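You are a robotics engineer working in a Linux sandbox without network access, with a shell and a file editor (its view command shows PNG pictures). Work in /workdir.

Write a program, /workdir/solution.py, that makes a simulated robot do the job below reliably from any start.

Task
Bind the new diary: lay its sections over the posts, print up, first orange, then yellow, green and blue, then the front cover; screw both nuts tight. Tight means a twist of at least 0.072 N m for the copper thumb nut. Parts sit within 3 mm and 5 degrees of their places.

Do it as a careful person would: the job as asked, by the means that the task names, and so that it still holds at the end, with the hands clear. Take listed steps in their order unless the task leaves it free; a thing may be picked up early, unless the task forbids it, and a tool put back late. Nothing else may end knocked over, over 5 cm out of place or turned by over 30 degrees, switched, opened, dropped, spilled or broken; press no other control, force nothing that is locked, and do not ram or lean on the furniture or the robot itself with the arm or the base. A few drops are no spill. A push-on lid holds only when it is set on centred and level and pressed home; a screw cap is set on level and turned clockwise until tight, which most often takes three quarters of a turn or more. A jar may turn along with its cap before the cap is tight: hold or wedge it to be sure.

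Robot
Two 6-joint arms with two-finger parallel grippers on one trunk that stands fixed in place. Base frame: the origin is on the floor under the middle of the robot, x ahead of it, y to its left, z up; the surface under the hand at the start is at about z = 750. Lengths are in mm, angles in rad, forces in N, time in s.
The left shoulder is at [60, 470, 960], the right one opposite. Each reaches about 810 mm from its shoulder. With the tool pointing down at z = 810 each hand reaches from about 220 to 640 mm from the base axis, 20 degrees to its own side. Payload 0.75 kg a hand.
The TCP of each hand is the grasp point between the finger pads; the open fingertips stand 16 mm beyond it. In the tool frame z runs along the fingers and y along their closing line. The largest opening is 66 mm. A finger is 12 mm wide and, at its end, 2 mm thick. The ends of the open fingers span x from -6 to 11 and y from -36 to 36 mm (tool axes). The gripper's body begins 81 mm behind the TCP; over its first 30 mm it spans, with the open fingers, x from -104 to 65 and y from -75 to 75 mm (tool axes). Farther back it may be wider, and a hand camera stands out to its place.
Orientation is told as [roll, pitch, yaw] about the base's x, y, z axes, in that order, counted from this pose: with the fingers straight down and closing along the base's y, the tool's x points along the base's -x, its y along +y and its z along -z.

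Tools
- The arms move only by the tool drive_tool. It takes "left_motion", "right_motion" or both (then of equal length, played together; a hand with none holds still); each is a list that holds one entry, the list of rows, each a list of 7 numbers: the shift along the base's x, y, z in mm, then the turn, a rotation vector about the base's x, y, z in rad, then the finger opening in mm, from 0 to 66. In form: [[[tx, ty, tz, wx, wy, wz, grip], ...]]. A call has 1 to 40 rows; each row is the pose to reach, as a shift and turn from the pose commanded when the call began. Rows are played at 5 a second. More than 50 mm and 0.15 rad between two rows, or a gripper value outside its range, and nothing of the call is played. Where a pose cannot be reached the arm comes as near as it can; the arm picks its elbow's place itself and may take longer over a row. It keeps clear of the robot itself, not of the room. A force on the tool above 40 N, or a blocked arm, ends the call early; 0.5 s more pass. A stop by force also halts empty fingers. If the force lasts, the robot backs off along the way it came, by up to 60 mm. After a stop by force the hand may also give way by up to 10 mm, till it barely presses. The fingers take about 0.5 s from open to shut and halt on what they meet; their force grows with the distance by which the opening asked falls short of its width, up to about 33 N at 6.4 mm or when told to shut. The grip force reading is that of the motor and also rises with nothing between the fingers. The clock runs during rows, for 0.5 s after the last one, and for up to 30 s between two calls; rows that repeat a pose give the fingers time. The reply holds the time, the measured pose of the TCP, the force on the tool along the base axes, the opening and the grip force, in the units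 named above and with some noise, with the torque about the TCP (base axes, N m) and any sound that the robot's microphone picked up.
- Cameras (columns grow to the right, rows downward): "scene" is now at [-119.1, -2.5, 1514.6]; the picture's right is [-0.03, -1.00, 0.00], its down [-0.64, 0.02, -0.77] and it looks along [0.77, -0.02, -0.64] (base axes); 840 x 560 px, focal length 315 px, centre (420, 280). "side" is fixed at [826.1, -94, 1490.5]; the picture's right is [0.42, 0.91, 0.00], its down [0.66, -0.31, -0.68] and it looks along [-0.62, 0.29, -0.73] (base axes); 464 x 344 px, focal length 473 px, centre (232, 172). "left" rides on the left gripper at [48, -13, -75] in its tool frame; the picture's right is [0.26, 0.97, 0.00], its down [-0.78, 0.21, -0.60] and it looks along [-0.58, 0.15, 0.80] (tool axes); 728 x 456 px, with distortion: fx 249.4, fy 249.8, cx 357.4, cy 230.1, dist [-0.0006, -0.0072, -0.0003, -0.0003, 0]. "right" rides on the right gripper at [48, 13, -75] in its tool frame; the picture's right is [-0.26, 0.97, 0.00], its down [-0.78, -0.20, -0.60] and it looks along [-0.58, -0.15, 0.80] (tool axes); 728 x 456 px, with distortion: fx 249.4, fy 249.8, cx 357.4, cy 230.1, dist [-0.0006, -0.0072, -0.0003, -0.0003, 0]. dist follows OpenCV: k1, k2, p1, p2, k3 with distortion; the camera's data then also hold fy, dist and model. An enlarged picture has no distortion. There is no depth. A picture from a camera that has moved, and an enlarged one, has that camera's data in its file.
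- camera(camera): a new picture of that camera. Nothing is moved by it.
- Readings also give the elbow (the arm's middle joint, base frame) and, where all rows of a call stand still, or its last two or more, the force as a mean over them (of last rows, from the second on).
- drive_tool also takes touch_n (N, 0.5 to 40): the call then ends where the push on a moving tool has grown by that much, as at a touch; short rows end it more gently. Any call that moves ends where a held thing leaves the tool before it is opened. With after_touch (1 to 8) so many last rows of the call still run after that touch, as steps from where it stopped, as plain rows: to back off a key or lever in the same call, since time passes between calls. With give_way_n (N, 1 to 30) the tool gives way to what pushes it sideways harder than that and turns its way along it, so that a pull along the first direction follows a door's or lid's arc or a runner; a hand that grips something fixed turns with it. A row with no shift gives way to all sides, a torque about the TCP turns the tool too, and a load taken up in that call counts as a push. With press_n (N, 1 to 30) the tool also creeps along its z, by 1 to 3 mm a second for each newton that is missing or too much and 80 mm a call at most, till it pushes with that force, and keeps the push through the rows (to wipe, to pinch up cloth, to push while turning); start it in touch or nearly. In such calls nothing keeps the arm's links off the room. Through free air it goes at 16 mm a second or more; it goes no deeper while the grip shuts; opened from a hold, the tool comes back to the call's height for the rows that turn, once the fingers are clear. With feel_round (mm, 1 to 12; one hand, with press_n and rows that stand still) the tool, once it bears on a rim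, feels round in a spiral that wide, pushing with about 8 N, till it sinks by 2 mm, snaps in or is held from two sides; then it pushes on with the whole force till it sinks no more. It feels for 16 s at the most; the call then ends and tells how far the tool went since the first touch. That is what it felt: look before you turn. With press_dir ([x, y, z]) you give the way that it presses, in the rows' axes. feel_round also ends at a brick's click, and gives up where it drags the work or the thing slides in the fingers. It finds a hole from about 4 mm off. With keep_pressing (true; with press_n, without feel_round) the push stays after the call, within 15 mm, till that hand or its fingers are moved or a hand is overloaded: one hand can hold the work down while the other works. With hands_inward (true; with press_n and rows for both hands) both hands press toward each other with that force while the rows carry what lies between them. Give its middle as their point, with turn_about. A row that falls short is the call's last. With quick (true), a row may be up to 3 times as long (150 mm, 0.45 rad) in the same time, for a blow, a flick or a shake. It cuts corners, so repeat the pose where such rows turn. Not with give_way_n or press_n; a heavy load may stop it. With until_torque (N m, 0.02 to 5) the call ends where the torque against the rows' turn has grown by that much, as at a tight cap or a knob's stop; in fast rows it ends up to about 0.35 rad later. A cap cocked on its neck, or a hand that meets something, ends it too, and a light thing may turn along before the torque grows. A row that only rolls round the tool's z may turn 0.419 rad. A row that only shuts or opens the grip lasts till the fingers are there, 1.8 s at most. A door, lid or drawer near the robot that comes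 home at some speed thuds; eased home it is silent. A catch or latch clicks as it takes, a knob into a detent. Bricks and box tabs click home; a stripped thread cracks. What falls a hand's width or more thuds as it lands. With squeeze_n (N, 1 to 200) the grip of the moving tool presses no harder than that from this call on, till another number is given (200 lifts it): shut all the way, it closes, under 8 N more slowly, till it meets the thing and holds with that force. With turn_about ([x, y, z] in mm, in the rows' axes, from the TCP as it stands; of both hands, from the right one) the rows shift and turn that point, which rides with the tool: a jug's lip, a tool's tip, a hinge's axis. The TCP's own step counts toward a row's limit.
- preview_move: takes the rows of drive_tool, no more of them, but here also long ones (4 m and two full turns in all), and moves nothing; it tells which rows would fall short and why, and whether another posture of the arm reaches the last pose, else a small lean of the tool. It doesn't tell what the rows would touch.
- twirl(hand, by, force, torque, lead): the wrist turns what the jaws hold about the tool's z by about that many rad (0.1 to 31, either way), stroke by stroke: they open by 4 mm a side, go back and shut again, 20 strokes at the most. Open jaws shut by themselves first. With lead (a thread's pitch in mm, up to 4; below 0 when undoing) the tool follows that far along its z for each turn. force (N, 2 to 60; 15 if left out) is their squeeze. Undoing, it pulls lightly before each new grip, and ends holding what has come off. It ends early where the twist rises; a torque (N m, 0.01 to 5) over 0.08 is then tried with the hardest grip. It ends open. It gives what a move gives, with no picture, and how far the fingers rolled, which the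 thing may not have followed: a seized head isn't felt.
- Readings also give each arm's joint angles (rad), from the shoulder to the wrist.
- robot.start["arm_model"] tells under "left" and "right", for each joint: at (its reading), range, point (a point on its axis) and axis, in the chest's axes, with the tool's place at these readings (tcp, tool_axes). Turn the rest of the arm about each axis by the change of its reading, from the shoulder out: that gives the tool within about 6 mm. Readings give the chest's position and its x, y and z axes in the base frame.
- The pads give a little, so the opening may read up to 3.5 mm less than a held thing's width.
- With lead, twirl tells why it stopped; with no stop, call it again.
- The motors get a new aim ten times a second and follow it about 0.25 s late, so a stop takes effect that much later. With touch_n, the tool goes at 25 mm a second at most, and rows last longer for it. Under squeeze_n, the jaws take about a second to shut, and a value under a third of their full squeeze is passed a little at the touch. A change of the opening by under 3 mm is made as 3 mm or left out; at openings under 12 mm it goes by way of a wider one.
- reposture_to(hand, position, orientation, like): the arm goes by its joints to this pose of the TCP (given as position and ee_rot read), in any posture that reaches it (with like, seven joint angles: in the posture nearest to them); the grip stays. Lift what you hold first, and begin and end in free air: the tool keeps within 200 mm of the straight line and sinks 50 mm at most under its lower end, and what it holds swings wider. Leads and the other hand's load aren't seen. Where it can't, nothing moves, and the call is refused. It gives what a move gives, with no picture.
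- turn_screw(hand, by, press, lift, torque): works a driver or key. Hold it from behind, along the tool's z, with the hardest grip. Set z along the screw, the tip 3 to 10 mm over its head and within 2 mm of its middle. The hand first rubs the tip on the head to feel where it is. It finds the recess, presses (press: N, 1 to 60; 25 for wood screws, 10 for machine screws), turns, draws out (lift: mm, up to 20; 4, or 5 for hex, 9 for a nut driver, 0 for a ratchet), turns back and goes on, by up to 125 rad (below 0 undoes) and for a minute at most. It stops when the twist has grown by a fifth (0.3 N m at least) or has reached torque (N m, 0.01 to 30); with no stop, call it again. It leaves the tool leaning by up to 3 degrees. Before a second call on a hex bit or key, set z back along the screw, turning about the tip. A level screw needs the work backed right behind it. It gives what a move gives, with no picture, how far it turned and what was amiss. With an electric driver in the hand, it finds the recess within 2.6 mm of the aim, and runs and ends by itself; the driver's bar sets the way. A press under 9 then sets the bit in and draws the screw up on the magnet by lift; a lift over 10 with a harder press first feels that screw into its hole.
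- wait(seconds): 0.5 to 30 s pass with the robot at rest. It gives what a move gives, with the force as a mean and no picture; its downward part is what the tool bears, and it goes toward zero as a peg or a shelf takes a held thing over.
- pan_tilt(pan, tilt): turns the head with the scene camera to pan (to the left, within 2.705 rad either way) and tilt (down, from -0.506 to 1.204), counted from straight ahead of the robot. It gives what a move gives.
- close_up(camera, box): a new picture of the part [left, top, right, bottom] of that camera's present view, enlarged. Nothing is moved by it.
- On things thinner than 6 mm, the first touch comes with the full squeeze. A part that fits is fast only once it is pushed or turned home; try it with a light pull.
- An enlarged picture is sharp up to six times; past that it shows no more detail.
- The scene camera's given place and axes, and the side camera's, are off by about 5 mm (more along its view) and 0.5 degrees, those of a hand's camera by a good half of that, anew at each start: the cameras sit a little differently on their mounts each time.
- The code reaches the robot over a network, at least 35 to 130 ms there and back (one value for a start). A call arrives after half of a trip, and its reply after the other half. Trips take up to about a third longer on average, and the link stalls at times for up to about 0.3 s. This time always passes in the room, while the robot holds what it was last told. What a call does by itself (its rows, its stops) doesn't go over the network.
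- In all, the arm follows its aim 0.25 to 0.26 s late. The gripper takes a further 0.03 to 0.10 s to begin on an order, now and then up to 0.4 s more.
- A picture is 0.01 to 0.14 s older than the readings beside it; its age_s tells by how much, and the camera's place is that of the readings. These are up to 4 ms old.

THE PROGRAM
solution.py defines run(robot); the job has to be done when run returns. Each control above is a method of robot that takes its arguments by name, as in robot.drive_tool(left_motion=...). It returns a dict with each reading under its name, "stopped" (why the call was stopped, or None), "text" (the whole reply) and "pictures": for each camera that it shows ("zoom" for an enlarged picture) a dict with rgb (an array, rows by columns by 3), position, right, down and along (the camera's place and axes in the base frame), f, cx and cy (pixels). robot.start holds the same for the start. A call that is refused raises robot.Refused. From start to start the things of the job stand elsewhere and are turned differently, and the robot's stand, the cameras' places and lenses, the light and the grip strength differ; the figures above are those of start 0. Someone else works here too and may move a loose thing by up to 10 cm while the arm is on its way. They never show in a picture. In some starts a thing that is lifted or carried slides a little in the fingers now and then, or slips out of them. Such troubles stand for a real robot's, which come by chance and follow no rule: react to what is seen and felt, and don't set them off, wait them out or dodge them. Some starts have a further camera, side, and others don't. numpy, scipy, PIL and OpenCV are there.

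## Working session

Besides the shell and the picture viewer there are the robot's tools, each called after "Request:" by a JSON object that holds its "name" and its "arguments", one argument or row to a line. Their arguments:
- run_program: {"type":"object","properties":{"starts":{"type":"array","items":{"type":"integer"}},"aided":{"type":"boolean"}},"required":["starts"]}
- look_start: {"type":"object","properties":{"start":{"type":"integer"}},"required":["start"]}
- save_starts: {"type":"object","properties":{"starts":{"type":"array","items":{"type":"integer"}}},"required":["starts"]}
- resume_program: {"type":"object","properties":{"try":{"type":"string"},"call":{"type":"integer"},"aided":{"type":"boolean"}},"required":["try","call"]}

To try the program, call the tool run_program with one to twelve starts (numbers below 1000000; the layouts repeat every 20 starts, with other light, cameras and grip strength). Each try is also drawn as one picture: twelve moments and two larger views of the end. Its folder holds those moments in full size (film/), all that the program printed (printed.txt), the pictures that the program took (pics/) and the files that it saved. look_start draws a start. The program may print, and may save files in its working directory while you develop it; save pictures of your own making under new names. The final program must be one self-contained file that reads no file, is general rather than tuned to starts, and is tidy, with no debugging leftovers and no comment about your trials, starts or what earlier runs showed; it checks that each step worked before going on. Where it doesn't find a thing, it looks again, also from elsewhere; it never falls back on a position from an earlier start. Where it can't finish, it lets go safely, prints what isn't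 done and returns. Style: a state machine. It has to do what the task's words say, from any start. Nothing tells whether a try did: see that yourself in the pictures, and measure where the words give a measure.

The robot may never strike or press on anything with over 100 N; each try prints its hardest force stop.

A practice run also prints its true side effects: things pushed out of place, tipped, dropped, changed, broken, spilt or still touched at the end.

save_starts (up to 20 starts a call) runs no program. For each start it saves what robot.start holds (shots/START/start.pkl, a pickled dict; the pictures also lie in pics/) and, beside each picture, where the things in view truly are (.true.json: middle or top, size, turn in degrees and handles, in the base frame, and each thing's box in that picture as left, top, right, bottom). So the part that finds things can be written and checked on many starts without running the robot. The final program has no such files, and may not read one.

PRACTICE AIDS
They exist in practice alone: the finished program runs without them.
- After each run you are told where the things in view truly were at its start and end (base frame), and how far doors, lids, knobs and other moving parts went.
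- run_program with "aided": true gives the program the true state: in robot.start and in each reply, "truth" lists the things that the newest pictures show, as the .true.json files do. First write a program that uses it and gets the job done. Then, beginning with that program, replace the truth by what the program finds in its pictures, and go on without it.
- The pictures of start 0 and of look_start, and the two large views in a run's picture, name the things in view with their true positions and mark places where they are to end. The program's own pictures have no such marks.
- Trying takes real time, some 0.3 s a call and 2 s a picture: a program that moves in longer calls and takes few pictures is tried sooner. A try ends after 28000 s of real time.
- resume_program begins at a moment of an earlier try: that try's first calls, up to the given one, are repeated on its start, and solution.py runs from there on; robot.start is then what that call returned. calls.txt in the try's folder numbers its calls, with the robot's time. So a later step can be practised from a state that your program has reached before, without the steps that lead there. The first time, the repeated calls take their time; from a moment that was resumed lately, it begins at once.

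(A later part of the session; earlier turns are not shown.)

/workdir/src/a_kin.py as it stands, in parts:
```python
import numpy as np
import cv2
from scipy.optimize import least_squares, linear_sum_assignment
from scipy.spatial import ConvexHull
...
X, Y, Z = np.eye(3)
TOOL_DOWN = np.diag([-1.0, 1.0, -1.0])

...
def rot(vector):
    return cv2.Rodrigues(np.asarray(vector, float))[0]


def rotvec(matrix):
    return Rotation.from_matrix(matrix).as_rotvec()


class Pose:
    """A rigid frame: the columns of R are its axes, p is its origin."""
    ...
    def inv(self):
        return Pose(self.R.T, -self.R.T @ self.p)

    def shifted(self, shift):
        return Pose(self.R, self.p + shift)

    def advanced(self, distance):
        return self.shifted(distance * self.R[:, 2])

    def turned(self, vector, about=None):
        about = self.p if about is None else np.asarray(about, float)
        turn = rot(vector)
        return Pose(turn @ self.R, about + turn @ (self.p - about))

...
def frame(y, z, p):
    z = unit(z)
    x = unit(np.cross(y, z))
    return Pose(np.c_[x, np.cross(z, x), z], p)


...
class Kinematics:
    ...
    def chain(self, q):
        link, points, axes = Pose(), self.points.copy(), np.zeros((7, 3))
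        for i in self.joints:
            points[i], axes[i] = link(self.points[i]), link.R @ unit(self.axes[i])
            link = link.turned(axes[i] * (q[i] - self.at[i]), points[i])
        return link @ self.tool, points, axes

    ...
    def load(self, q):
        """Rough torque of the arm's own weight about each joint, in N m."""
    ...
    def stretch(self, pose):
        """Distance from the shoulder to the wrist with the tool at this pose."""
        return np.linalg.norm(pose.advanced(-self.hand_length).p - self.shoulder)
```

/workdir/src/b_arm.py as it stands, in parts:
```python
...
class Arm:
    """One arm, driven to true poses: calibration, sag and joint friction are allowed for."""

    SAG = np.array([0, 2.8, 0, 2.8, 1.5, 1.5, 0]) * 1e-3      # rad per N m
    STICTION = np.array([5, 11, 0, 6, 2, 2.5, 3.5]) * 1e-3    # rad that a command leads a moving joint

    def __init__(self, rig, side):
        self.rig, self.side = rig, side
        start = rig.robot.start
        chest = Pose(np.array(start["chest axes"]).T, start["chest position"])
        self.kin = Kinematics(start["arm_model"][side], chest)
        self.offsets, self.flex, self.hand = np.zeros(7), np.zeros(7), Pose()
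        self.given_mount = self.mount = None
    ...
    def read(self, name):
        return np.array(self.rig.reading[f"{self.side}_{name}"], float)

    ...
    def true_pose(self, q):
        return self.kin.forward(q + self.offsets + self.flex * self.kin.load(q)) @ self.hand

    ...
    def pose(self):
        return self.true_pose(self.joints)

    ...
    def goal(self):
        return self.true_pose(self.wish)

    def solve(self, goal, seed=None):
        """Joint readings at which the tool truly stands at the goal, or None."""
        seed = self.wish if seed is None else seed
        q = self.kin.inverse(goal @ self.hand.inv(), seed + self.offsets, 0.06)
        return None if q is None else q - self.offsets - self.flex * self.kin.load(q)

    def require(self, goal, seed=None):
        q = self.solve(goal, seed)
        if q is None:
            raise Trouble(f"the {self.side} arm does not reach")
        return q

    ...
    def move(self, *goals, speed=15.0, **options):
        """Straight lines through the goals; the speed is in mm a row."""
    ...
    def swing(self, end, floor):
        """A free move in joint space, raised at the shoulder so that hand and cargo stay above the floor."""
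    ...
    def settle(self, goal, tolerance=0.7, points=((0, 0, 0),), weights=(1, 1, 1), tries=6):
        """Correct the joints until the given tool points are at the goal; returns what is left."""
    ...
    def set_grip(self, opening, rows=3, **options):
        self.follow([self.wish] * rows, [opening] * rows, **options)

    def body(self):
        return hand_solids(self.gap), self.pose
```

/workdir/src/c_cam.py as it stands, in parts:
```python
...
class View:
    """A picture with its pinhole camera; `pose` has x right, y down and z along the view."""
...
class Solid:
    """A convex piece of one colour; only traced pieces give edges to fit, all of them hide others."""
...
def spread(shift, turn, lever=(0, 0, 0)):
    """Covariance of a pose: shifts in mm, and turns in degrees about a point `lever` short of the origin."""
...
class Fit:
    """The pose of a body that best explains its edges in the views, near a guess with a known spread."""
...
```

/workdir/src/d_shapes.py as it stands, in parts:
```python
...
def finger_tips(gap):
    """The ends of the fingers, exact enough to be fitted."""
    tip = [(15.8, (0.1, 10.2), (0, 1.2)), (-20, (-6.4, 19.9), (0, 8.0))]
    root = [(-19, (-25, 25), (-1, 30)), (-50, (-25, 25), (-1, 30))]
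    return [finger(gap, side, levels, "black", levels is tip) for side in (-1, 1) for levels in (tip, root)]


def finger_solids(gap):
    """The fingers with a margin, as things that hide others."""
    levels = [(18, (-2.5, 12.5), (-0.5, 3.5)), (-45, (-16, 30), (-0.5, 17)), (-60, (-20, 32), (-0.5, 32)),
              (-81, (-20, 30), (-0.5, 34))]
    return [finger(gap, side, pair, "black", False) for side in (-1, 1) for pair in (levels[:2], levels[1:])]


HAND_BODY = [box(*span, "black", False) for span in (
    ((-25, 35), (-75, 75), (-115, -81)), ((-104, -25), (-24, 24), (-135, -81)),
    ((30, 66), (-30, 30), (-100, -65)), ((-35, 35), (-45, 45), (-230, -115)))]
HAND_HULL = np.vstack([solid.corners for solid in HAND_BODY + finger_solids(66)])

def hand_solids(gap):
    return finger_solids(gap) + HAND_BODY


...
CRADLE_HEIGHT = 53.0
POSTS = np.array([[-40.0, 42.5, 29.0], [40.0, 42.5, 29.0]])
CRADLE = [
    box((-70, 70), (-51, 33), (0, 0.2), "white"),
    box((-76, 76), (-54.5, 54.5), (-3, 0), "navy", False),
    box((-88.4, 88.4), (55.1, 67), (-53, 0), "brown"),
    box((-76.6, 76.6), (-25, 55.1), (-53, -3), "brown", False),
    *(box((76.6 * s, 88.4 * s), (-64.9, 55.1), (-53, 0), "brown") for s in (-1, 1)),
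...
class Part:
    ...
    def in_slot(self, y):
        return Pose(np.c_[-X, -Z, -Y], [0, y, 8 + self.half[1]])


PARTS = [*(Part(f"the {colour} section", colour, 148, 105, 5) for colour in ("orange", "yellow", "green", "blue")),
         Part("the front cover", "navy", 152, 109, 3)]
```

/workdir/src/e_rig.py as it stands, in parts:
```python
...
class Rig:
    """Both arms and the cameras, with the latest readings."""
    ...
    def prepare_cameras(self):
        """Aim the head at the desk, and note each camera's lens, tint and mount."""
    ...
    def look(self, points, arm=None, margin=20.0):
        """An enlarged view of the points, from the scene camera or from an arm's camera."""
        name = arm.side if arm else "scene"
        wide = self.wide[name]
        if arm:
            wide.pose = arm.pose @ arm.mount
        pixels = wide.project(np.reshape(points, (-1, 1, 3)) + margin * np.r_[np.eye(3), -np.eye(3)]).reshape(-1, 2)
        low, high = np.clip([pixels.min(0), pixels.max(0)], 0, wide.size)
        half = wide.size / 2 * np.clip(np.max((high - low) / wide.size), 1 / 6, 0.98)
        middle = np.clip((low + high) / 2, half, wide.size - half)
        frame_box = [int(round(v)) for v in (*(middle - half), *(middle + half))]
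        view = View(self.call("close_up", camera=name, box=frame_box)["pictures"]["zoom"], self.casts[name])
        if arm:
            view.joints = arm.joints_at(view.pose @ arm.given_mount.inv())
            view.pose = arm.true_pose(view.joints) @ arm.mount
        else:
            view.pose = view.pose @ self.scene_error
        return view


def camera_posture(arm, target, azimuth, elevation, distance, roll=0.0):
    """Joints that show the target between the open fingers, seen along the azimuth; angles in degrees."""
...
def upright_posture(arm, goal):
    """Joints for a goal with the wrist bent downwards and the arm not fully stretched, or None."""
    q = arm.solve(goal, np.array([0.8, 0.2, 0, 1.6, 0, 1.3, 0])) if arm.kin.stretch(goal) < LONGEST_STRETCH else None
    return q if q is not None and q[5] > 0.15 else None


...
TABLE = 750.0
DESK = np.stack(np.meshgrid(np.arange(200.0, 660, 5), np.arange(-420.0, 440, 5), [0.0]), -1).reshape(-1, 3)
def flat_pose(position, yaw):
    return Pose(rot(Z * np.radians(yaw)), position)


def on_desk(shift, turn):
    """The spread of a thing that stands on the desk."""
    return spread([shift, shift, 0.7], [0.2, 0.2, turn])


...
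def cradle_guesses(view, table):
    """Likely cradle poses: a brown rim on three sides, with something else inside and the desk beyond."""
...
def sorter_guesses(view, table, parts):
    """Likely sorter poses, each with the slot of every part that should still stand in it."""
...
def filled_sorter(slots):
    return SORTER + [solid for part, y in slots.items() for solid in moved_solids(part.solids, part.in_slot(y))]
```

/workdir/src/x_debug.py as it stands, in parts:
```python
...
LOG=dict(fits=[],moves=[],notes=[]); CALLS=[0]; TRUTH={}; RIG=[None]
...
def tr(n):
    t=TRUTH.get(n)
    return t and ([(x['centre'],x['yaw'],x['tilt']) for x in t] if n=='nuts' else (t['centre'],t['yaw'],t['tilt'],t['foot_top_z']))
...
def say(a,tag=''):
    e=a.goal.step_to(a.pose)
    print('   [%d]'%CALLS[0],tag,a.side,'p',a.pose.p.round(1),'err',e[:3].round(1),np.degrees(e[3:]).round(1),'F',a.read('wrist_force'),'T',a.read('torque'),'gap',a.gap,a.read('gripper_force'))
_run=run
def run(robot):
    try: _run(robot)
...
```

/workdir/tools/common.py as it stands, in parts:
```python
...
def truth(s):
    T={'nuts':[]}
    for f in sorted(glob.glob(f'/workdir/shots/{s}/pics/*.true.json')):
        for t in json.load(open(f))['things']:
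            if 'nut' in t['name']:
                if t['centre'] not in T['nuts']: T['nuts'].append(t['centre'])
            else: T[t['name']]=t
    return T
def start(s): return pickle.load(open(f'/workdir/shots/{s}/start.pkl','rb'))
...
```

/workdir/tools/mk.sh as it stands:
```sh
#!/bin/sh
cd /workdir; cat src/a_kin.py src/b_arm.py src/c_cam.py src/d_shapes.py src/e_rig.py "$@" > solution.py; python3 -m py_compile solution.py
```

```bash
cd /workdir && python3 - <<'E'
import re
s=open('src/b_arm.py').read()
s=s.replace("SAG = np.array([0, 2.8, 0, 2.8, 1.5, 1.5, 0]) * 1e-3      # rad per N m","SAG = np.array([0, 2.9, 0, 2.8, 12, 10, 0]) * 1e-3        # rad per N m")
s=s.replace("STICTION = np.array([5, 11, 0, 6, 2, 2.5, 3.5]) * 1e-3    # rad","STICTION = np.array([5, 10, 0, 7, 2, 2.5, 4]) * 1e-3      # rad")
s=s.replace('''    def body(self):
        return hand_solids(self.gap), self.pose
''','''    def bodies(self):
        """The hand and the forearm, as things that hide others."""
        joints = self.kin.chain(self.joints)[1]
        forearm = Solid((joints[[3, 5], None] + 35 * OCTAHEDRON).reshape(-1, 3), "black", False)
        return [(hand_solids(self.gap), self.pose), ([forearm], Pose())]
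''')
open('src/b_arm.py','w').write(s)
s=open('src/a_kin.py').read()
s=s.replace("import numpy as np\nimport cv2\n","from enum import Enum, auto\n\nimport cv2\nimport numpy as np\n")
s=s.replace("TOOL_DOWN =","OCTAHEDRON = np.r_[np.eye(3), -np.eye(3)]\nTOOL_DOWN =")
open('src/a_kin.py','w').write(s)
s=open('src/e_rig.py').read()
s=s.replace("margin * np.r_[np.eye(3), -np.eye(3)]","margin * OCTAHEDRON")
open('src/e_rig.py','w').write(s)
s=open('src/d_shapes.py').read()
s=s.replace("tip = [(15.8, (0.1, 10.2), (0, 1.2)), (-20, (-6.4, 19.9), (0, 8.0))]","tip = [(15.8, (-0.7, 9.4), (0, 1.2)), (-20, (-7.2, 19.1), (0, 8.0))]")
s=s.replace('''HAND_BODY = [''','''def corners_of(solids):
    return np.vstack([solid.corners for solid in solids])


HAND_BODY = [''').replace("np.vstack([solid.corners for solid in HAND_BODY + finger_solids(66)])","corners_of(HAND_BODY + finger_solids(66))")
open('src/d_shapes.py','w').write(s)
E
cat > src/f_job.py <<'E'


# ---------------------------------------------------------------- the job

def direction(degrees):
    return np.array([np.cos(np.radians(degrees)), np.sin(np.radians(degrees)), 0])


# Tool poses in a part's frame: the left hand takes a corner, the right hand the fore edge.
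LEFT_GRASP = frame(-Z, direction(140), [63, -41, 0])
RIGHT_GRASP = frame(Z, direction(68), [-20, -44, 0])
HAND_OVER_POSE = Pose(np.c_[Y, -Z, -X], [320, -30, 962])
LEFT_AT_SORTER = np.array([1.48, 0.24, 0, 1.8, -0.94, 1.2, 1.84])
LEFT_AT_HAND_OVER = np.array([0.67, 0.26, 0, 1.73, 0.98, 0.83, -1.48])
RIGHT_AT_HAND_OVER = np.array([0.9, 0.3, 0, 1.5, 0.3, 1.3, 0.0])
RIGHT_AT_CRADLE = np.array([0.6, 0.4, 0, 2.0, 2.4, 1.2, -1.4])
FREE_AIR = 890.0


class State(Enum):
    SURVEY = auto()
    CALIBRATE = auto()
    FETCH = auto()
    HAND_OVER = auto()
    THREAD = auto()
    CHECK_PART = auto()
    END = auto()


class Binder:
    """The state machine; each state is a method of the same name that returns the next state."""

    def __init__(self, robot):
        self.rig = Rig(robot)
        self.left, self.right = self.rig.arms
        self.cradle = self.held = None
        self.laid = []

    def run(self, state=State.SURVEY):
        while state is not State.END:
            state = getattr(self, state.name.lower())()

    @property
    def part(self):
        return PARTS[len(self.laid)]

    @property
    def table(self):
        return self.cradle.p[2] - CRADLE_HEIGHT

    def park(self, arm):
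        arm.swing(upright_posture(arm, Pose(TOOL_DOWN, [270, 440 * np.sign(arm.kin.shoulder[1]), 1030])), FREE_AIR)

    def arms_in_view(self):
        return self.left.bodies() + self.right.bodies()

    def stack(self):
        return [(part.solids, self.cradle @ pose) for part, pose in zip(PARTS, self.laid)]

    def desk_view(self):
        return self.rig.look(np.array([DESK.min(0), DESK.max(0), DESK.min(0) * [1, -1, 1]]) + Z * TABLE, margin=40)

    def survey(self):
        for arm in self.rig.arms:
            self.park(arm)
        self.rig.prepare_cameras()
        view = self.desk_view()
        fit = max((Fit([view], CRADLE, guess, on_desk(8, 4)) for guess in cradle_guesses(view, TABLE)),
                  key=lambda fit: fit.quality)
        self.cradle = flat_pose([*fit.pose.p[:2], TABLE + CRADLE_HEIGHT], np.degrees(rotvec(fit.pose.R)[2]))
        return State.CALIBRATE

    def calibrate(self):
        rig, cradle = self.rig, self.cradle
        corners = cradle(corners_of(CRADLE))
        view = rig.look(corners)
        sightings = [(None, view, Fit([view], CRADLE, cradle, spread(5, 0.6, cradle.p - view.pose.p)), False)]
        for arm in rig.arms:
            reach = cradle.p - arm.kin.shoulder
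            bearing, side = np.degrees(np.arctan2(reach[1], reach[0])), np.sign(reach[1])
            for number, (turn, elevation, roll) in enumerate(((0, 75, -100), (-40, 50, -40), (35, 45, 0), (0, 85, 0),
                                                              (0, 40, 20), (-35, 65, 70), (30, 60, 110), (0, 75, 150))):
                postures = (camera_posture(arm, cradle.p, bearing + side * turn, elevation - 0.12 * farther,
                                           230 + farther, side * roll) for farther in range(0, 290, 20))
                q = next((q for q in postures if q is not None and arm.true_pose(q)(HAND_HULL)[:, 2].min() > FREE_AIR), None)
                if q is None:
                    continue
                arm.swing(q, FREE_AIR)
                view = rig.look(corners, arm, margin=35)
                fit = Fit([view], CRADLE, cradle, spread(5, 3, cradle.p - view.pose.p), arm.bodies())
                sightings.append((arm, view, fit, False))
                if number % 3 == 0:
                    view = rig.look(arm.pose([[5, y, z] for y in (-36, 36) for z in (16, -20)]), arm, margin=8)
                    tool = arm.true_pose(view.joints)
                    fit = Fit([view], finger_tips(arm.gap), tool, spread(2.5, 0.3, tool.p - view.pose.p))
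                    sightings.append((arm, view, fit, True))
            self.park(arm)
        self.cradle, misfits = calibrate(rig, cradle, [s for s in sightings if s[2].quality > 0.45])
        print(misfits, self.cradle.p, tr('back'), self.left.hand.p, self.right.hand.p)
        return State.FETCH

    def fetch(self):
        rig, left, part = self.rig, self.left, self.part
        view, arms = self.desk_view(), self.arms_in_view()
        fit, slots = max(((Fit([view], filled_sorter(slots), guess, on_desk(8, 4), arms), slots)
                          for guess, slots in sorter_guesses(view, self.table, PARTS[len(self.laid):])),
                         key=lambda entry: entry[0].quality)
        solids = filled_sorter(slots)
        view = rig.look(fit.pose(corners_of(solids)))
        sorter = Fit([view], solids, fit.pose, on_desk(3, 2), arms).pose
        print('sorter', sorter.p, list(slots.values()), tr('letter'))
        around = [(filled_sorter({other: y for other, y in slots.items() if other is not part}), sorter)]
        standing = sorter @ part.in_slot(slots[part])
        play = spread([3, 1, 1], [3, 0.3, 1], Z * part.half[1])
        standing = Fit([view], part.solids, standing, play, around + arms).pose
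        ready = (standing @ LEFT_GRASP).advanced(-45)
        left.grip = 26
        left.swing(left.require(ready.shifted(Z * 50), LEFT_AT_SORTER), FREE_AIR)
        left.move(ready, speed=10)
        near = rig.look(standing([[74, -52, 0], [74, 10, 0], [0, -52, 0]]), left)
        standing = Fit([view, near], part.solids, standing, spread(2, 1), around + self.arms_in_view()).pose
        grasp = standing @ LEFT_GRASP
        left.move(grasp.advanced(-38), grasp, speed=8)
        left.settle(grasp, 0.8)
        left.set_grip(0)
        say(left)
        self.held = left.pose.inv() @ standing
        left.cargo = self.held(part.corners)
        left.move(left.goal.shifted(Z * 40), speed=5)
        say(left)
        left.move(left.goal.shifted(Z * 100))
        return State.HAND_OVER

    def hand_over(self):
        rig, left, right, part = self.rig, self.left, self.right, self.part
        left.swing(left.require(HAND_OVER_POSE @ self.held.inv(), LEFT_AT_HAND_OVER), FREE_AIR)
        offered = left.pose @ self.held
        view = rig.look(offered(part.corners))
        offered = Fit([view], part.solids, offered, spread(2, 2), self.arms_in_view()).pose
        ready = (offered @ RIGHT_GRASP).advanced(-45)
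        right.grip = 26
        right.swing(right.require(ready.shifted([0, -70, 0]), RIGHT_AT_HAND_OVER), FREE_AIR)
        right.move(ready)
        near = rig.look(offered([[-74, -52, 0], [30, -52, 0], [-20, 50, 0]]), right)
        offered = Fit([view, near], part.solids, offered, spread(2, 1), self.arms_in_view()).pose
        grasp = offered @ RIGHT_GRASP
        right.move(grasp.advanced(-35), grasp, speed=8)
        right.settle(grasp, 1.0)
        right.set_grip(0)
        say(right); say(left)
        self.held = right.pose.inv() @ offered
        left.cargo, right.cargo = np.zeros((0, 3)), self.held(part.corners)
        left.set_grip(26)
        left.move(left.goal.advanced(-50), left.goal.advanced(-50).shifted(Y * 120))
        say(right)
        return State.THREAD

    def sight_part(self, guess, prior):
        rig, part = self.rig, self.part
        points = np.vstack([guess(part.corners), self.cradle(corners_of(CRADLE))])
        views = [rig.look(points, None, 8), rig.look(points, self.left, 8)]
        around = self.arms_in_view() + self.stack()
        for view in views:
            fit = Fit([view], CRADLE, self.cradle, spread(1.5, 0.4, self.cradle.p - view.pose.p), around + [(part.solids, guess)])
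            view.pose = self.cradle @ fit.pose.inv() @ view.pose
        fit = Fit(views, part.solids, guess, prior, around + [(CRADLE, self.cradle)])
        local = self.cradle.inv() @ fit.pose
        print('holes', (local(part.holes) - POSTS).ravel(), np.degrees(rotvec(local.R)), tr(part.name.split()[1]), tr('back'))
        return fit.pose

    def thread(self):
        rig, left, right, part = self.rig, self.left, self.right, self.part
        spine = self.cradle(POSTS.mean(0))
        over = (self.cradle @ Pose(None, Z * (POSTS[0, 2] + part.half[2]))).turned(self.cradle.R @ X * -0.14, spine)
        right.swing(right.require(over.shifted(Z * 80) @ self.held.inv(), RIGHT_AT_CRADLE), FREE_AIR)
        left.grip = 66
        q = next(q for q in (camera_posture(left, spine, -80, 38, distance) for distance in range(220, 500, 20)) if q is not None)
        left.swing(q, FREE_AIR)
        right.move(over.shifted(Z * 10) @ self.held.inv(), speed=10)
        for height in (3, 2):
            self.held = right.pose.inv() @ self.sight_part(right.pose @ self.held, spread(2, 2))
            right.settle(over.shifted(Z * height) @ self.held.inv(), 0.5, self.held(part.holes), (1, 1, 0.4))
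        rig.look(self.cradle(POSTS), None, 15); rig.look(self.cradle(POSTS), left, 15)
        depth = POSTS[0, 2] - 2 * sum(p.half[2] for p in PARTS[:len(self.laid)])
        for d in (2, 5, depth):
            right.move(over.shifted(-Z * d) @ self.held.inv(), speed=1.5)
            print('down', d, ((self.cradle.inv() @ right.pose @ self.held)(part.holes) - POSTS).ravel()); say(right)
        self.sight_part(right.pose @ self.held, spread(2, 2))
        right.set_grip(12)
        right.move(right.goal.advanced(-45), speed=5)
        right.cargo = np.zeros((0, 3))
        right.move(right.goal.shifted(Z * 110))
        return State.CHECK_PART

    def check_part(self):
        height = 2 * sum(p.half[2] for p in PARTS[:len(self.laid)]) + self.part.half[2]
        self.laid.append(self.cradle.inv() @ self.sight_part(self.cradle @ Pose(None, Z * height), spread(2, 2)))
        self.park(self.right)
        self.park(self.left)
        return State.FETCH if len(self.laid) < 1 else State.END


def run(robot):
    Binder(robot).run()
E
python3 - <<'E'
s=open('/workdir/src/x_debug.py').read()
s=s.replace("_run=run\n",'''import copy, base64, zlib
def _plain(v):
    if isinstance(v,Pose): return ('Pose',v.R,v.p)
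    if isinstance(v,Arm): return ('Arm',v.side)
    if isinstance(v,Part): return ('Part',PARTS.index(v))
    if isinstance(v,State): return ('State',v.name)
    if isinstance(v,View): return ('View',v.f,v.centre,v.size,_plain(v.pose))
    if isinstance(v,list): return [_plain(x) for x in v]
    if isinstance(v,dict): return {_plain(k):_plain(x) for k,x in v.items()}
    return v
def _live(v,job):
    if isinstance(v,tuple) and v and isinstance(v[0],str):
        if v[0]=='Pose': return Pose(*v[1:])
        if v[0]=='Arm': return getattr(job.rig,v[1])
        if v[0]=='Part': return PARTS[v[1]]
        if v[0]=='State': return State[v[1]]
        if v[0]=='View':
            w=View.__new__(View); w.f,w.centre,w.size=v[1:4]; w.pose=_live(v[4],job); return w
    if isinstance(v,list): return [_live(x,job) for x in v]
    if isinstance(v,dict): return {_live(k,job):_live(x,job) for k,x in v.items()}
    return v
def _objs(job): return [job,job.rig,job.left,job.right]
def _wrap(name):
    f=getattr(Binder,name)
    def g(self):
        print('== [%d] %s t=%.0f'%(CALLS[0],name,self.rig.reading['time_s']))
        LOG.setdefault('snaps',{})[CALLS[0]]=(name,[{k:copy.deepcopy(_plain(v)) for k,v in o.__dict__.items() if k not in('rig','robot','reading','kin','arms','left','right')} for o in _objs(self)],self.rig.robot.start['arm_model'])
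        return f(self)
    setattr(Binder,name,g)
for _s in State:
    if hasattr(Binder,_s.name.lower()): _wrap(_s.name.lower())
def _run(robot):
    if 'SNAP' not in globals(): return Binder(robot).run()
    n,(name,states,model)=pickle.loads(zlib.decompress(base64.b64decode(SNAP)))
    robot.start['arm_model']=model; job=Binder(robot); CALLS[0]=n
    for o,d in zip(_objs(job),states): o.__dict__.update(_live(d,job))
    if 'experiment' in globals(): return experiment(job)
    job.run(State[globals().get('FROM',name).upper()])
''')
open('/workdir/src/x_debug.py','w').write(s)
E
cat > tools/snap.py <<'E'
"""snap.py RUN CALL : write tmp/snap.py holding the job state at that call"""
import sys,glob,pickle,zlib,base64
run=sorted(glob.glob(f'/workdir/runs/*{sys.argv[1]}'))[-1]; S=pickle.load(open(run+'/log.pkl','rb'))['snaps']
if len(sys.argv)<3: print({k:v[0] for k,v in S.items()})
else:
    n=int(sys.argv[2]); open('/workdir/tmp/snap.py','w').write('\nSNAP=%r\n'%base64.b64encode(zlib.compress(pickle.dumps((n,S[n]))))); print(run,n,S[n][0])
E
tools/mk.sh src/f_job.py src/x_debug.py
cat > tmp/k3.py <<'E'
import sys; sys.path.insert(0,'tools')
from common import *
for f in ['a_kin','b_arm','c_cam','d_shapes','e_rig','f_job']: exec(open(f'/workdir/src/{f}.py').read())
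class Rb: pass
r=Rb(); r.start=start(0); rig=Rig(r); L,R=rig.arms
print(L.solve(HAND_OVER_POSE@LEFT_GRASP,LEFT_AT_HAND_OVER))
g=HAND_OVER_POSE@RIGHT_GRASP
for p in (g,g.advanced(-45),g.advanced(-45).shifted([0,-70,0])): print(R.solve(p,RIGHT_AT_HAND_OVER),R.kin.stretch(p))
for s in range(20):
    T=truth(s); c=T['back cover']['centre']; p=(Pose(None,[c[0],c[1],815])@RIGHT_GRASP).turned([-0.14,0,0]); print(s,c[:2],R.solve(p,RIGHT_AT_CRADLE),R.solve(p.shifted(Z*110),RIGHT_AT_CRADLE),R.solve(p.advanced(-45),RIGHT_AT_CRADLE),p(corners_of(HAND_BODY))[:,2].min().round())
E
python3 tmp/k3.py
```

```text
[ 0.83  0.16  0.    1.8   0.94  0.7  -1.34]
[ 0.93  0.26  0.    1.45  0.25  1.13 -0.72] 490.12708009581024
[ 0.9   0.2   0.    1.4   0.25  1.24 -0.71] 499.8948314149658
[ 0.78  0.03  0.    1.63  0.29  1.22 -0.85] 456.96539665693604
0 [405.0, -47.0] [ 0.66  0.77  0.    2.15  2.6   1.25 -1.51] [ 0.66  0.4   0.    2.23  2.52  1.01 -1.33] [ 0.58  0.73  0.    2.29  2.53  1.34 -1.55] 749.0
1 [455.0, -247.0] [-0.01  0.76  0.    2.21  1.92  1.38 -1.46] [-0.01  0.37  0.    2.3   1.85  1.29 -1.17] [-0.16  0.73  0.    2.27  1.78  1.41 -1.48] 749.0
2 [405.0, -197.0] [ 0.18  0.74  0.    2.37  2.13  1.43 -1.6 ] [ 0.18  0.29  0.    2.47  2.06  1.25 -1.29] [ 0.02  0.72  0.    2.45  1.98  1.45 -1.65] 749.0
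3 [405.0, -47.0] [ 0.66  0.77  0.    2.15  2.6   1.25 -1.51] [ 0.66  0.4   0.    2.23  2.52  1.01 -1.33] [ 0.58  0.73  0.    2.29  2.53  1.34 -1.55] 749.0
4 [405.0, -97.0] [ 0.53  0.75  0.    2.25  2.47  1.33 -1.54] [ 0.53  0.35  0.    2.34  2.39  1.1  -1.32] [ 0.42  0.72  0.    2.38  2.37  1.41 -1.59] 749.0
5 [455.0, -47.0] [ 0.58  0.81  0.    1.99  2.48  1.17 -1.42] [ 0.58  0.48  0.    2.07  2.39  0.97 -1.23] [ 0.5   0.76  0.    2.14  2.42  1.25 -1.46] 749.0
6 [455.0, -97.0] [ 0.45  0.79  0.    2.09  2.37  1.24 -1.44] [ 0.45  0.43  0.    2.17  2.28  1.06 -1.22] [ 0.35  0.74  0.    2.21  2.28  1.32 -1.48] 749.0
7 [355.0, -147.0] [ 0.45  0.75  0.    2.48  2.41  1.5  -1.68] [ 0.45  0.25  0.    2.59  2.35  1.22 -1.4 ] [ 0.29  0.74  0.    2.59  2.26  1.56 -1.77] 749.0
8 [355.0, -47.0] [ 0.77  0.75  0.    2.29  2.72  1.34 -1.58] [ 0.77  0.34  0.    2.38  2.67  1.05 -1.43] [ 0.7   0.72  0.    2.43  2.66  1.45 -1.63] 749.0
9 [405.0, -147.0] [ 0.37  0.75  0.    2.33  2.31  1.39 -1.57] [ 0.37  0.32  0.    2.42  2.24  1.18 -1.31] [ 0.23  0.72  0.    2.43  2.19  1.45 -1.63] 749.0
10 [355.0, -147.0] [ 0.45  0.75  0.    2.48  2.41  1.5  -1.68] [ 0.45  0.25  0.    2.59  2.35  1.22 -1.4 ] [ 0.29  0.74  0.    2.59  2.26  1.56 -1.77] 749.0
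11 [305.0, -147.0] [ 0.57  0.78  0.    2.61  2.53  1.65 -1.77] [ 0.57  0.19  0.    2.74  2.5   1.27 -1.49] [ 0.39  0.81  0.    2.72  2.34  1.71 -1.9 ] 749.0
12 [355.0, -97.0] [ 0.63  0.74  0.    2.4   2.59  1.44 -1.62] [ 0.63  0.28  0.    2.5   2.53  1.14 -1.42] [ 0.52  0.73  0.    2.52  2.48  1.53 -1.69] 749.0
13 [355.0, -197.0] [ 0.22  0.76  0.    2.53  2.19  1.53 -1.74] [ 0.22  0.22  0.    2.65  2.13  1.29 -1.39] [ 0.02  0.75  0.    2.61  2.    1.53 -1.82] 749.0
14 [355.0, -47.0] [ 0.77  0.75  0.    2.29  2.72  1.34 -1.58] [ 0.77  0.34  0.    2.38  2.67  1.05 -1.43] [ 0.7   0.72  0.    2.43  2.66  1.45 -1.63] 749.0
15 [405.0, -97.0] [ 0.53  0.75  0.    2.25  2.47  1.33 -1.54] [ 0.53  0.35  0.    2.34  2.39  1.1  -1.32] [ 0.42  0.72  0.    2.38  2.37  1.41 -1.59] 749.0
16 [455.0, -147.0] [ 0.31  0.77  0.    2.16  2.23  1.31 -1.45] [ 0.31  0.4   0.    2.24  2.15  1.14 -1.2 ] [ 0.19  0.73  0.    2.26  2.13  1.36 -1.5 ] 749.0
17 [405.0, -197.0] [ 0.18  0.74  0.    2.37  2.13  1.43 -1.6 ] [ 0.18  0.29  0.    2.47  2.06  1.25 -1.29] [ 0.02  0.72  0.    2.45  1.98  1.45 -1.65] 749.0
18 [355.0, -147.0] [ 0.45  0.75  0.    2.48  2.41  1.5  -1.68] [ 0.45  0.25  0.    2.59  2.35  1.22 -1.4 ] [ 0.29  0.74  0.    2.59  2.26  1.56 -1.77] 749.0
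19 [355.0, -147.0] [ 0.45  0.75  0.    2.48  2.41  1.5  -1.68] [ 0.45  0.25  0.    2.59  2.35  1.22 -1.4 ] [ 0.29  0.74  0.    2.59  2.26  1.56 -1.77] 749.0
```

```bash
cd /workdir && python3 - <<'E'
s=open('src/f_job.py').read()
a=s.index("    def thread(self):"); b=s.index("    def check_part")
s=s[:a]+'''    def tool_for_holes_at(self, height):
        """The holes stand on the posts' lines; the lower they are, the more the hand leans to clear the desk."""
        lean = rot(-X * max(0.07, (30 - height) / 171))
        holes = Pose(lean, [0, POSTS[0, 1], height]) @ Pose(None, -self.part.holes.mean(0))
        return self.cradle @ holes @ self.held.inv()

    def thread(self):
        rig, left, right, part = self.rig, self.left, self.right, self.part
        spine, top = self.cradle(POSTS.mean(0)), POSTS[0, 2]
        right.swing(right.require(self.tool_for_holes_at(top + 110), RIGHT_AT_CRADLE), FREE_AIR)
        left.grip = 66
        q = next(q for q in (camera_posture(left, spine, -80, 38, distance) for distance in range(220, 500, 20)) if q is not None)
        left.swing(q, FREE_AIR)
        right.move(self.tool_for_holes_at(top + 10), speed=10)
        for height in (3, 2):
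            self.held = right.pose.inv() @ self.sight_part(right.pose @ self.held, spread(2, 2))
            right.settle(self.tool_for_holes_at(top + height), 0.5, self.held(part.holes), (1, 1, 0.4))
        rig.look(self.cradle(POSTS), None, 15); rig.look(self.cradle(POSTS), left, 15)
        floor = 2 * sum(p.half[2] for p in PARTS[:len(self.laid)])
        for height in (top - 2, top - 5, floor + 2):
            right.move(self.tool_for_holes_at(height), speed=1.5)
            print('down', height - top, ((self.cradle.inv() @ right.pose @ self.held)(part.holes) - POSTS).ravel()); say(right)
        self.sight_part(right.pose @ self.held, spread(2, 2))
        right.set_grip(12)
        right.move(right.goal.advanced(-45), speed=5)
        right.cargo = np.zeros((0, 3))
        right.move(right.goal.shifted(Z * 110))
        return State.CHECK_PART

'''+s[b:]
s=s.replace("RIGHT_AT_HAND_OVER = np.array([0.9, 0.3, 0, 1.5, 0.3, 1.3, 0.0])","RIGHT_AT_HAND_OVER = np.array([0.9, 0.2, 0, 1.5, 0.3, 1.2, -0.7])").replace("[0.67, 0.26, 0, 1.73, 0.98, 0.83, -1.48]","[0.8, 0.2, 0, 1.8, 0.9, 0.7, -1.3]").replace("[1.48, 0.24, 0, 1.8, -0.94, 1.2, 1.84]","[1.5, 0.2, 0, 1.8, -0.9, 1.2, 1.8]")
open('src/f_job.py','w').write(s)
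E
tools/mk.sh src/f_job.py src/x_debug.py
```

```text
(no output)
```

Request:
{"name": "run_program", "arguments": {
  "starts": [0],
  "aided": true
}}

```text
start 0: the program ran to its end; ended at 209 s after 100 calls; force stops 0; side effects: none; picture: runs/011_start0/film.png
truly, at the start (base frame, mm): orange diary section middle [389.0, 193.0, 810.0], turned -93.0 degrees; yellow diary section middle [394.0, 307.0, 810.0], turned -93.0 degrees; green diary section middle [387.0, 155.0, 810.0], turned -93.0 degrees; blue diary section middle [392.0, 269.0, 810.0], turned -93.0 degrees; front cover middle [390.0, 231.0, 812.0], turned 87.0 degrees; copper thumb nut middle [494.0, 171.0, 755.0], turned -21.0 degrees; copper thumb nut middle [372.0, 65.0, 755.0], turned -143.0 degrees; back cover middle [405.0, -47.0, 816.0], turned -90.0 degrees; binding cradle middle [405.0, -46.0, 776.0], turned -90.0 degrees; letter sorter middle [390.0, 231.0, 770.0], turned -93.0 degrees; red travel brush middle [377.0, 498.0, 811.0], turned -90.0 degrees; blue travel brush middle [433.0, 498.0, 811.0], turned -90.0 degrees; january card middle [574.0, -105.0, 750.0], turned -98.0 degrees; ink pad lid middle [584.0, 250.0, 765.0], turned to -0.0 degrees (shut 0.0, open 175.0); swatch card middle [582.0, 25.0, 750.0], turned -79.0 degrees; ink pad middle [585.0, 250.0, 756.0], turned -90.0 degrees
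truly, at the end (base frame, mm): orange diary section middle [405.0, -46.0, 805.0], turned -90.0 degrees; yellow diary section middle [394.0, 307.0, 810.0], turned 92.0 degrees; green diary section middle [387.0, 155.0, 810.0], turned 92.0 degrees; blue diary section middle [392.0, 269.0, 810.0], turned 92.0 degrees; front cover middle [390.0, 231.0, 812.0], turned 91.0 degrees; copper thumb nut middle [494.0, 171.0, 755.0], turned -21.0 degrees; copper thumb nut middle [372.0, 65.0, 755.0], turned -143.0 degrees; red travel brush middle [377.0, 498.0, 811.0], turned -90.0 degrees; blue travel brush middle [433.0, 498.0, 811.0], turned -90.0 degrees; brush holder middle [405.0, 498.0, 753.0], turned -90.0 degrees; mixing dish middle [385.0, 603.0, 748.0], turned -90.0 degrees; letter sorter middle [390.0, 231.0, 770.0], turned -93.0 degrees; water pot lid middle [520.0, 488.0, 745.0], turned -90.0 degrees; steel water pot middle [520.0, 563.0, 757.0], turned -90.0 degrees; pencil middle [555.0, -320.0, 754.0], turned -87.0 degrees; water pot lid middle [595.0, 488.0, 745.0], turned -90.0 degrees
truly, parts that move: ink pad lid turns from 0 (shut) to 175 (open) degrees: -0 at the start, -0 to -0 on the way, -0 at the end; paint tin lid turns from 0 (shut) to 115 (open) degrees: -0 at the start, -0 to -0 on the way, -0 at the end
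```

```bash
cd /workdir; grep -v "fit[0-9]* calibrate" runs/011_start0/printed.txt | cut -c1-260
```

```text
== [0] survey t=0
   fit0 survey [9] q0.94 n151 d [ 3.4 -1.8 -0. ] [ 0.   0.  -0.7]
   fit1 survey [9] q0.94 n150 d [ 3.4 -1.8 -0. ] [0.  0.  4.3]
== [9] calibrate t=11
[0.76 1.29 2.12 1.88 2.84 1.09 1.09 1.49 1.26 1.88 0.64 0.69 0.55 0.52 1.22 1.27 0.71 0.3  1.16 0.34 0.69 0.62 0.67] [411.63 -43.49 803.4 ] ([405.0, -47.0, 816.0], -90.0, 0, [800.0, 832.0]) [-0.48 -0.91  0.16] [-0.03  0.14  0.85]
== [50] fetch t=112
   fit25 fetch [51] q0.77 n279 d [3.4 5.4 0.4] [ 0.1  0.  -2.8]
   fit26 fetch [51] q0.56 n205 d [0.6 3.5 0.2] [ 0.1  0.  -2.8]
   fit27 fetch [51] q0.76 n278 d [28.2 15.3  0.5] [  0.1   0.1 -10.8]
   fit28 fetch [52] q0.81 n790 d [-0.7 -0.1  1.8] [ 0.2  0.  -0. ]
sorter [397.64 235.21 752.61] [np.float64(-38.0), np.float64(76.0), np.float64(-76.0), np.float64(38.0), np.float64(0.0)] ([390.0, 231.0, 770.0], -93.0, 0, [750.0, 790.0])
   fit29 fetch [52] q0.97 n183 d [ 0.1 -0.   0.1] [ 0. -0. -0.]
   fit30 fetch [52, 55] q0.74 n279 d [ 0.1 -1.5  4.2] [0.1 2.4 1.1]
   [58] settle left miss 0.73 calls 2
   [59]  left p [335.7 197.1 861.3] err [ 0.1 -0.   0.2] [-0.3 -0.1  0.2] F [ 0.  -2.8  0.5] T [-0.06  0.11 -0.02] gap 4.1 33.2
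   [60]  left p [335.7 198.5 899.8] err [ 0.   1.4 -1.3] [ 0.3 -0.1  0.2] F [ 1.   1.2 -6.5] T [-0.06  0.03 -0.03] gap 4.1 32.8
== [61] hand_over t=136
   fit31 hand_over [63] q0.78 n214 d [-2.1  2.7 -7.3] [-1.3  1.  -0.7]
   fit32 hand_over [63, 66] q0.76 n417 d [ 2.   0.  -2.4] [0.1 0.1 0.1]
   [70] settle right miss 0.79 calls 3
   [71]  right p [321.  -45.4 993.9] err [0.7 0.1 0.2] [ 0.2 -0.2 -0.1] F [4.8 6.3 2. ] T [-0.15  0.11  0.04] gap 4.1 33.1
   [71]  left p [ 321.9   31.6 1002. ] err [ 1.8 -0.7 -1.4] [ 0.4 -0.1  0.1] F [-3.4  3.2 -0.4] T [0.12 0.05 0.  ] gap 4.1 32.9
   [73]  right p [320.7 -45.6 993.6] err [ 0.4 -0.1 -0.1] [ 0.2 -0.2 -0.1] F [2.1 4.1 1.8] T [-0.09  0.03  0.05] gap 4.1 32.9
== [73] thread t=162
   fit33 sight_part [77] q0.96 n248 d [ 0.2 -0.1 -0.3] [ 0.1 -0.  -0. ]
   fit34 sight_part [78] q0.53 n166 d [ 0.2 -0.1  0.2] [-0.3 -0.   0.1]
   fit35 sight_part [77, 78] q0.94 n324 d [-1.2 -1.7  0.2] [ 0.  -0.5  0.1]
holes [-2.53 -2.77  7.89 -2.53 -2.36  8.19] [-4.23 -0.23  0.29] ([403.0, -49.0, 845.0], -90.0, 4, [838.0, 852.0]) ([405.0, -47.0, 816.0], -90.0, 0, [800.0, 832.0])
   [82] settle right miss 0.48 calls 4
   fit36 sight_part [83] q0.96 n251 d [ 0.2 -0.  -0.4] [ 0.1 -0.  -0. ]
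   fit37 sight_part [84] q0.48 n150 d [ 0.1 -0.2 -0.1] [-0.3  0.   0. ]
   fit38 sight_part [83, 84] q0.91 n332 d [-0.1  0.1  0. ] [-0.1  0.   0. ]
holes [0.9  0.28 3.24 0.9  0.11 3.04] [-4.15  0.15 -0.12] ([406.0, -46.0, 840.0], -90.0, 4, [833.0, 847.0]) ([405.0, -47.0, 816.0], -90.0, 0, [800.0, 833.0])
   [86] settle right miss 0.14 calls 2
down -2.0 [0.24 0.65 0.31 0.24 0.86 0.73]
   [89]  right p [393.9 -84.6 840.6] err [0.4 0.7 2.4] [ 0.  -0.3  0.1] F [-2.6 -1.6  6.2] T [-0.06  0.12  0.  ] gap 4.1 33.0
down -5.0 [-0.68  0.4  -4.1  -0.68  0.77 -3.71]
   [90]  right p [393.1 -84.8 836.2] err [-0.3  0.5  1. ] [-0.  -0.3  0.3] F [-2.7 -1.4  4.2] T [-0.11  0.16 -0.08] gap 4.1 33.3
down -27.0 [  0.99   0.99 -24.37   0.99   0.79 -24.19]
   [91]  right p [394.2 -83.4 823. ] err [0.8 0.8 1.9] [ 0.6 -0.1 -0.1] F [-0.4 -2.1 -5.2] T [0.15 0.06 0.09] gap 4.1 32.6
   fit39 sight_part [92] q0.85 n223 d [ 0.3  0.  -0.6] [ 0.1 -0.  -0. ]
   fit40 sight_part [93] q0.47 n133 d [ 0.1 -0.3 -0. ] [-0.1 -0.   0.1]
   fit41 sight_part [92, 93] q0.68 n304 d [0.5 0.  0. ] [-0.2  0.4 -0.4]
holes [  1.69   1.25 -24.18   1.69   0.55 -24.54] [-9.01  0.29 -0.48] ([406.0, -45.0, 816.0], -90.0, 9, [806.0, 827.0]) ([405.0, -47.0, 816.0], -90.0, 0, [800.0, 833.0])
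== [96] check_part t=195
   fit42 sight_part [97] q0.94 n241 d [ 0.4 -0.1 -0.7] [ 0.1 -0.  -0. ]
   fit43 sight_part [98] q0.51 n163 d [ 0.1 -0.1 -0. ] [-0.3 -0.1  0.2]
   fit44 sight_part [97, 98] q0.70 n364 d [-0.1  0.7  0.6] [ 0.2  0.1 -0.1]
holes [ -0.04   0.77 -28.13  -0.04   0.62 -28.31] [ 0.18  0.13 -0.11] ([405.0, -46.0, 805.0], -90.0, 0, [803.0, 808.0]) ([405.0, -48.0, 816.0], -90.0, 0, [800.0, 832.0])
                                                                                                                                                                                                                                                                    
```

View /workdir/runs/011_start0/film.png

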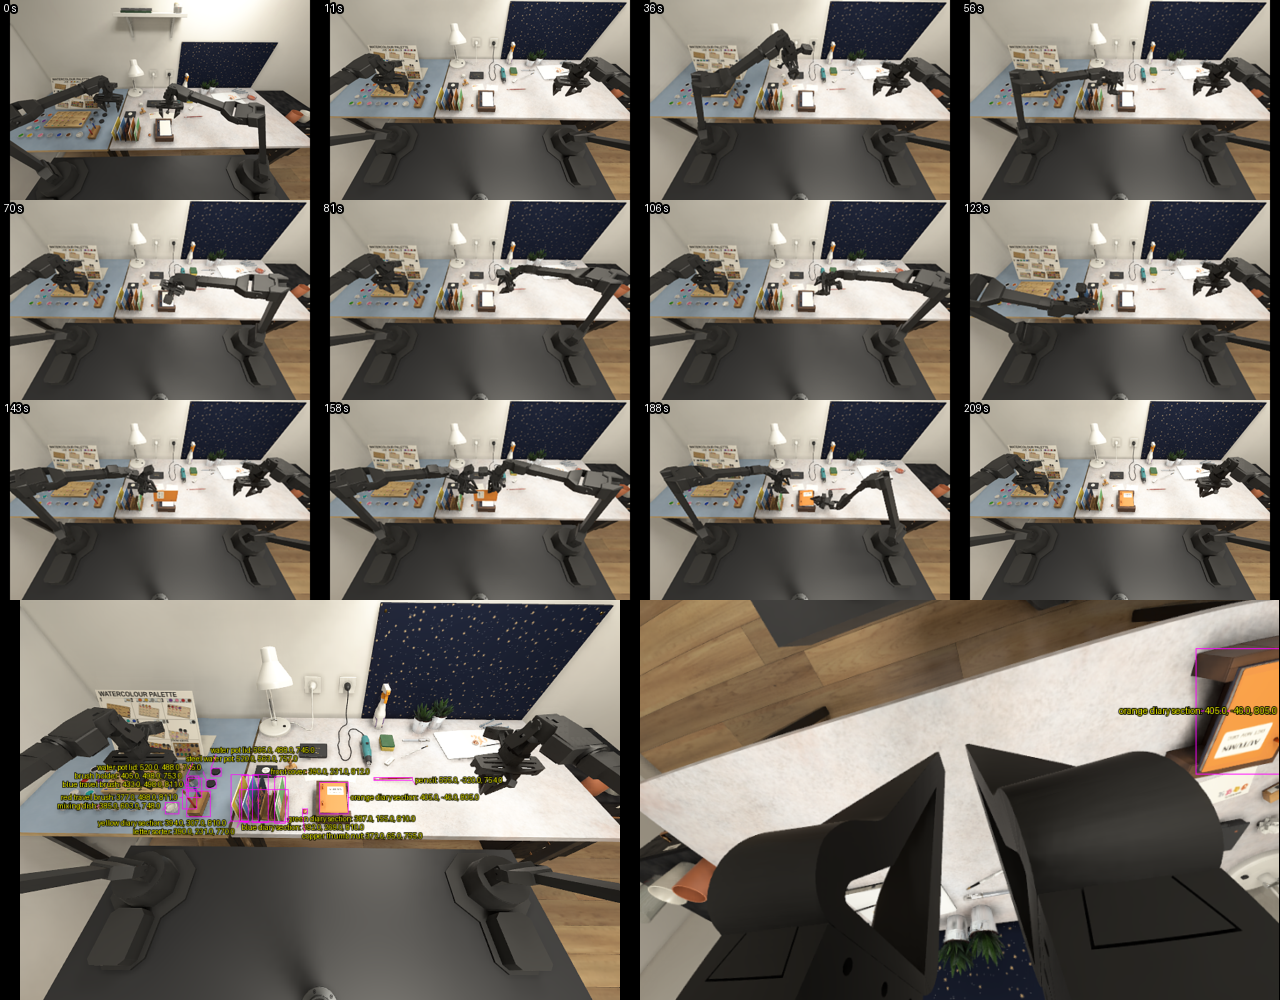

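```bash
cd /workdir && COLS=3 W=520 H=400 python3 tools/show.py 011_start0 30 31 32 34
```

```text
Traceback (most recent call last):
  File "/workdir/tools/show.py", line 15, in <module>
    F=log['fits'][int(i)]; vs,S,g,pr,oth=getfit(run,F); pose=Pose(*F['pose'])
                                         ~~~~~~^^^^^^^
  File "/workdir/tools/show.py", line 10, in getfit
    return [getview(run,*v) for v in F['views']],S(F['solids']),Pose(*F['guess']),F['prior'],[(S(s),Pose(*p)) for s,p in F['others']]
            ~~~~~~~^^^^^^^^
  File "/workdir/tools/show.py", line 7, in getview
    v=View(loadpic(f'{run}/pics/{n:03d}_zoom.png'),cast); v.pose=Pose(*pose); return v
           ~~~~~~~^^^^^^^^^^^^^^^^^^^^^^^^^^^^^^^^
  File "/workdir/tools/common.py", line 15, in loadpic
    d=json.load(open(f[:-4]+'.json')); d={k:(np.array(v) if isinstance(v,list) else v) for k,v in d.items()}
                ~~~~^^^^^^^^^^^^^^^^
FileNotFoundError: [Errno 2] No such file or directory: '/workdir/runs/011_start0/pics/052_zoom.json'
```

View /workdir/tmp/m.png

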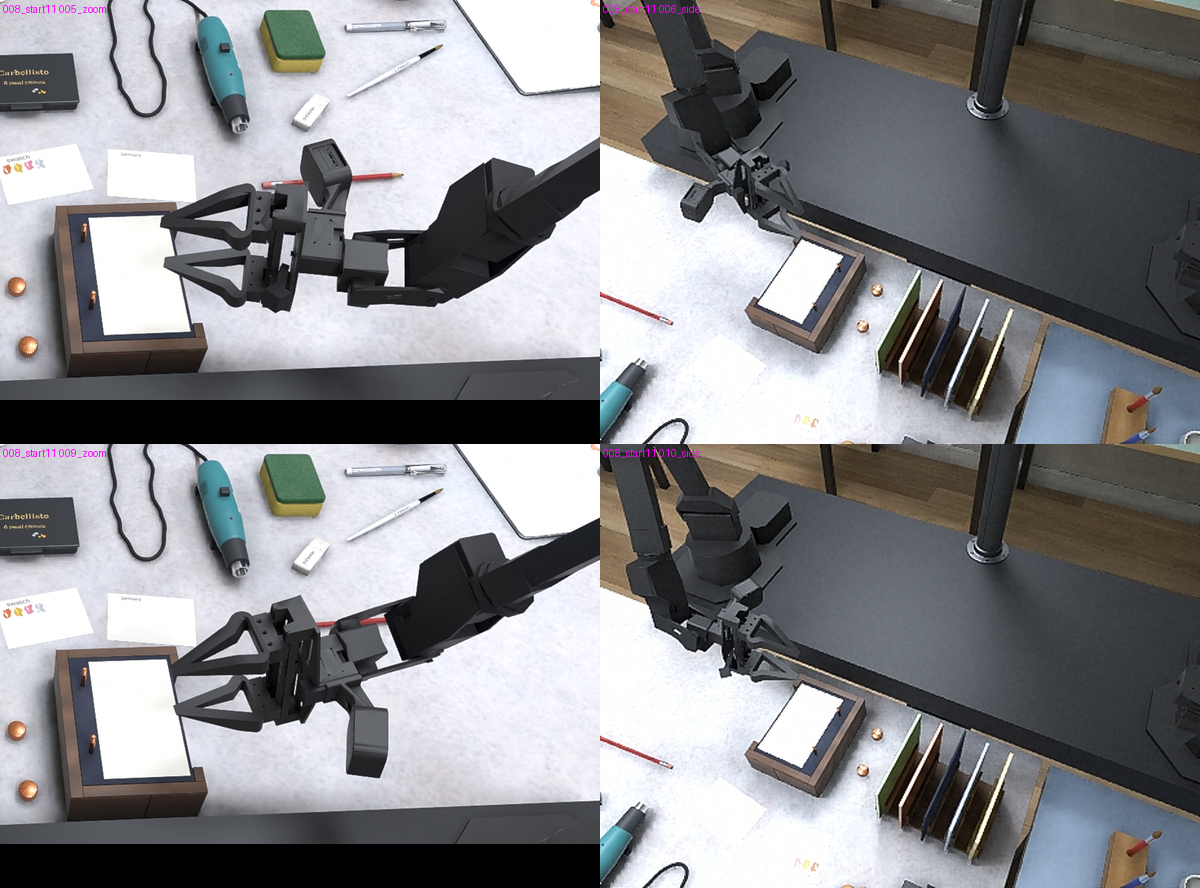

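```bash
cd /workdir && ls runs/011_start0 runs/011_start0/pics | tr '\n' ' '; sed -n '45,60p' runs/011_start0/calls.txt | cut -c1-150
```

```text
runs/011_start0: calls.txt film film.png log.pkl pics printed.txt solution.py  runs/011_start0/pics: 000_left.json 000_left.png 000_right.json 000_right.png 000_scene.json 000_scene.png 000_side.json 000_side.png 007_scene.json 007_scene.png 008_left.json 008_left.png 009_right.json 009_right.png 010_zoom.json 010_zoom.png 011_zoom.json 011_zoom.png 014_zoom.json 014_zoom.png 015_zoom.json 015_zoom.png 018_zoom.json 018_zoom.png 020_zoom.json 020_zoom.png 023_zoom.json 023_zoom.png 024_zoom.json 024_zoom.png 026_zoom.json 026_zoom.png 029_zoom.json 029_zoom.png 031_zoom.json 031_zoom.png 032_zoom.json 032_zoom.png 035_zoom.json 035_zoom.png 040_zoom.json 040_zoom.png 041_zoom.json 041_zoom.png 044_zoom.json 044_zoom.png 047_zoom.json 047_zoom.png 049_zoom.json 049_zoom.png 050_zoom.json 050_zoom.png 053_zoom.json 053_zoom.png 056_zoom.json 056_zoom.png 058_zoom.json 058_zoom.png 059_zoom.json 059_zoom.png 062_zoom.json 062_zoom.png 065_zoom.json 065_zoom.png 066_zoom.json 066_zoom.png 070_zoom.json 070_zoom.png 080_zoom.json 080_zoom.png 083_zoom.json 083_zoom.png 097_zoom.json 097_zoom.png 098_zoom.json 098_zoom.png 104_zoom.json 104_zoom.png 105_zoom.json 105_zoom.png 108_zoom.json 108_zoom.png 109_zoom.json 109_zoom.png 114_zoom.json 114_zoom.png 115_zoom.json 115_zoom.png 119_zoom.json 119_zoom.png 120_zoom.json 120_zoom.png 45 100.7 s drive_tool
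46 100.8 s close_up
47 101.3 s close_up
48 106.2 s drive_tool
49 106.3 s close_up
50 111.8 s drive_tool
51 113.7 s close_up
52 117.5 s close_up
53 123.3 s drive_tool
54 125.0 s drive_tool
55 125.1 s close_up
56 127.7 s drive_tool
57 128.7 s drive_tool
58 129.5 s drive_tool
59 131.0 s drive_tool
60 133.5 s drive_tool
```

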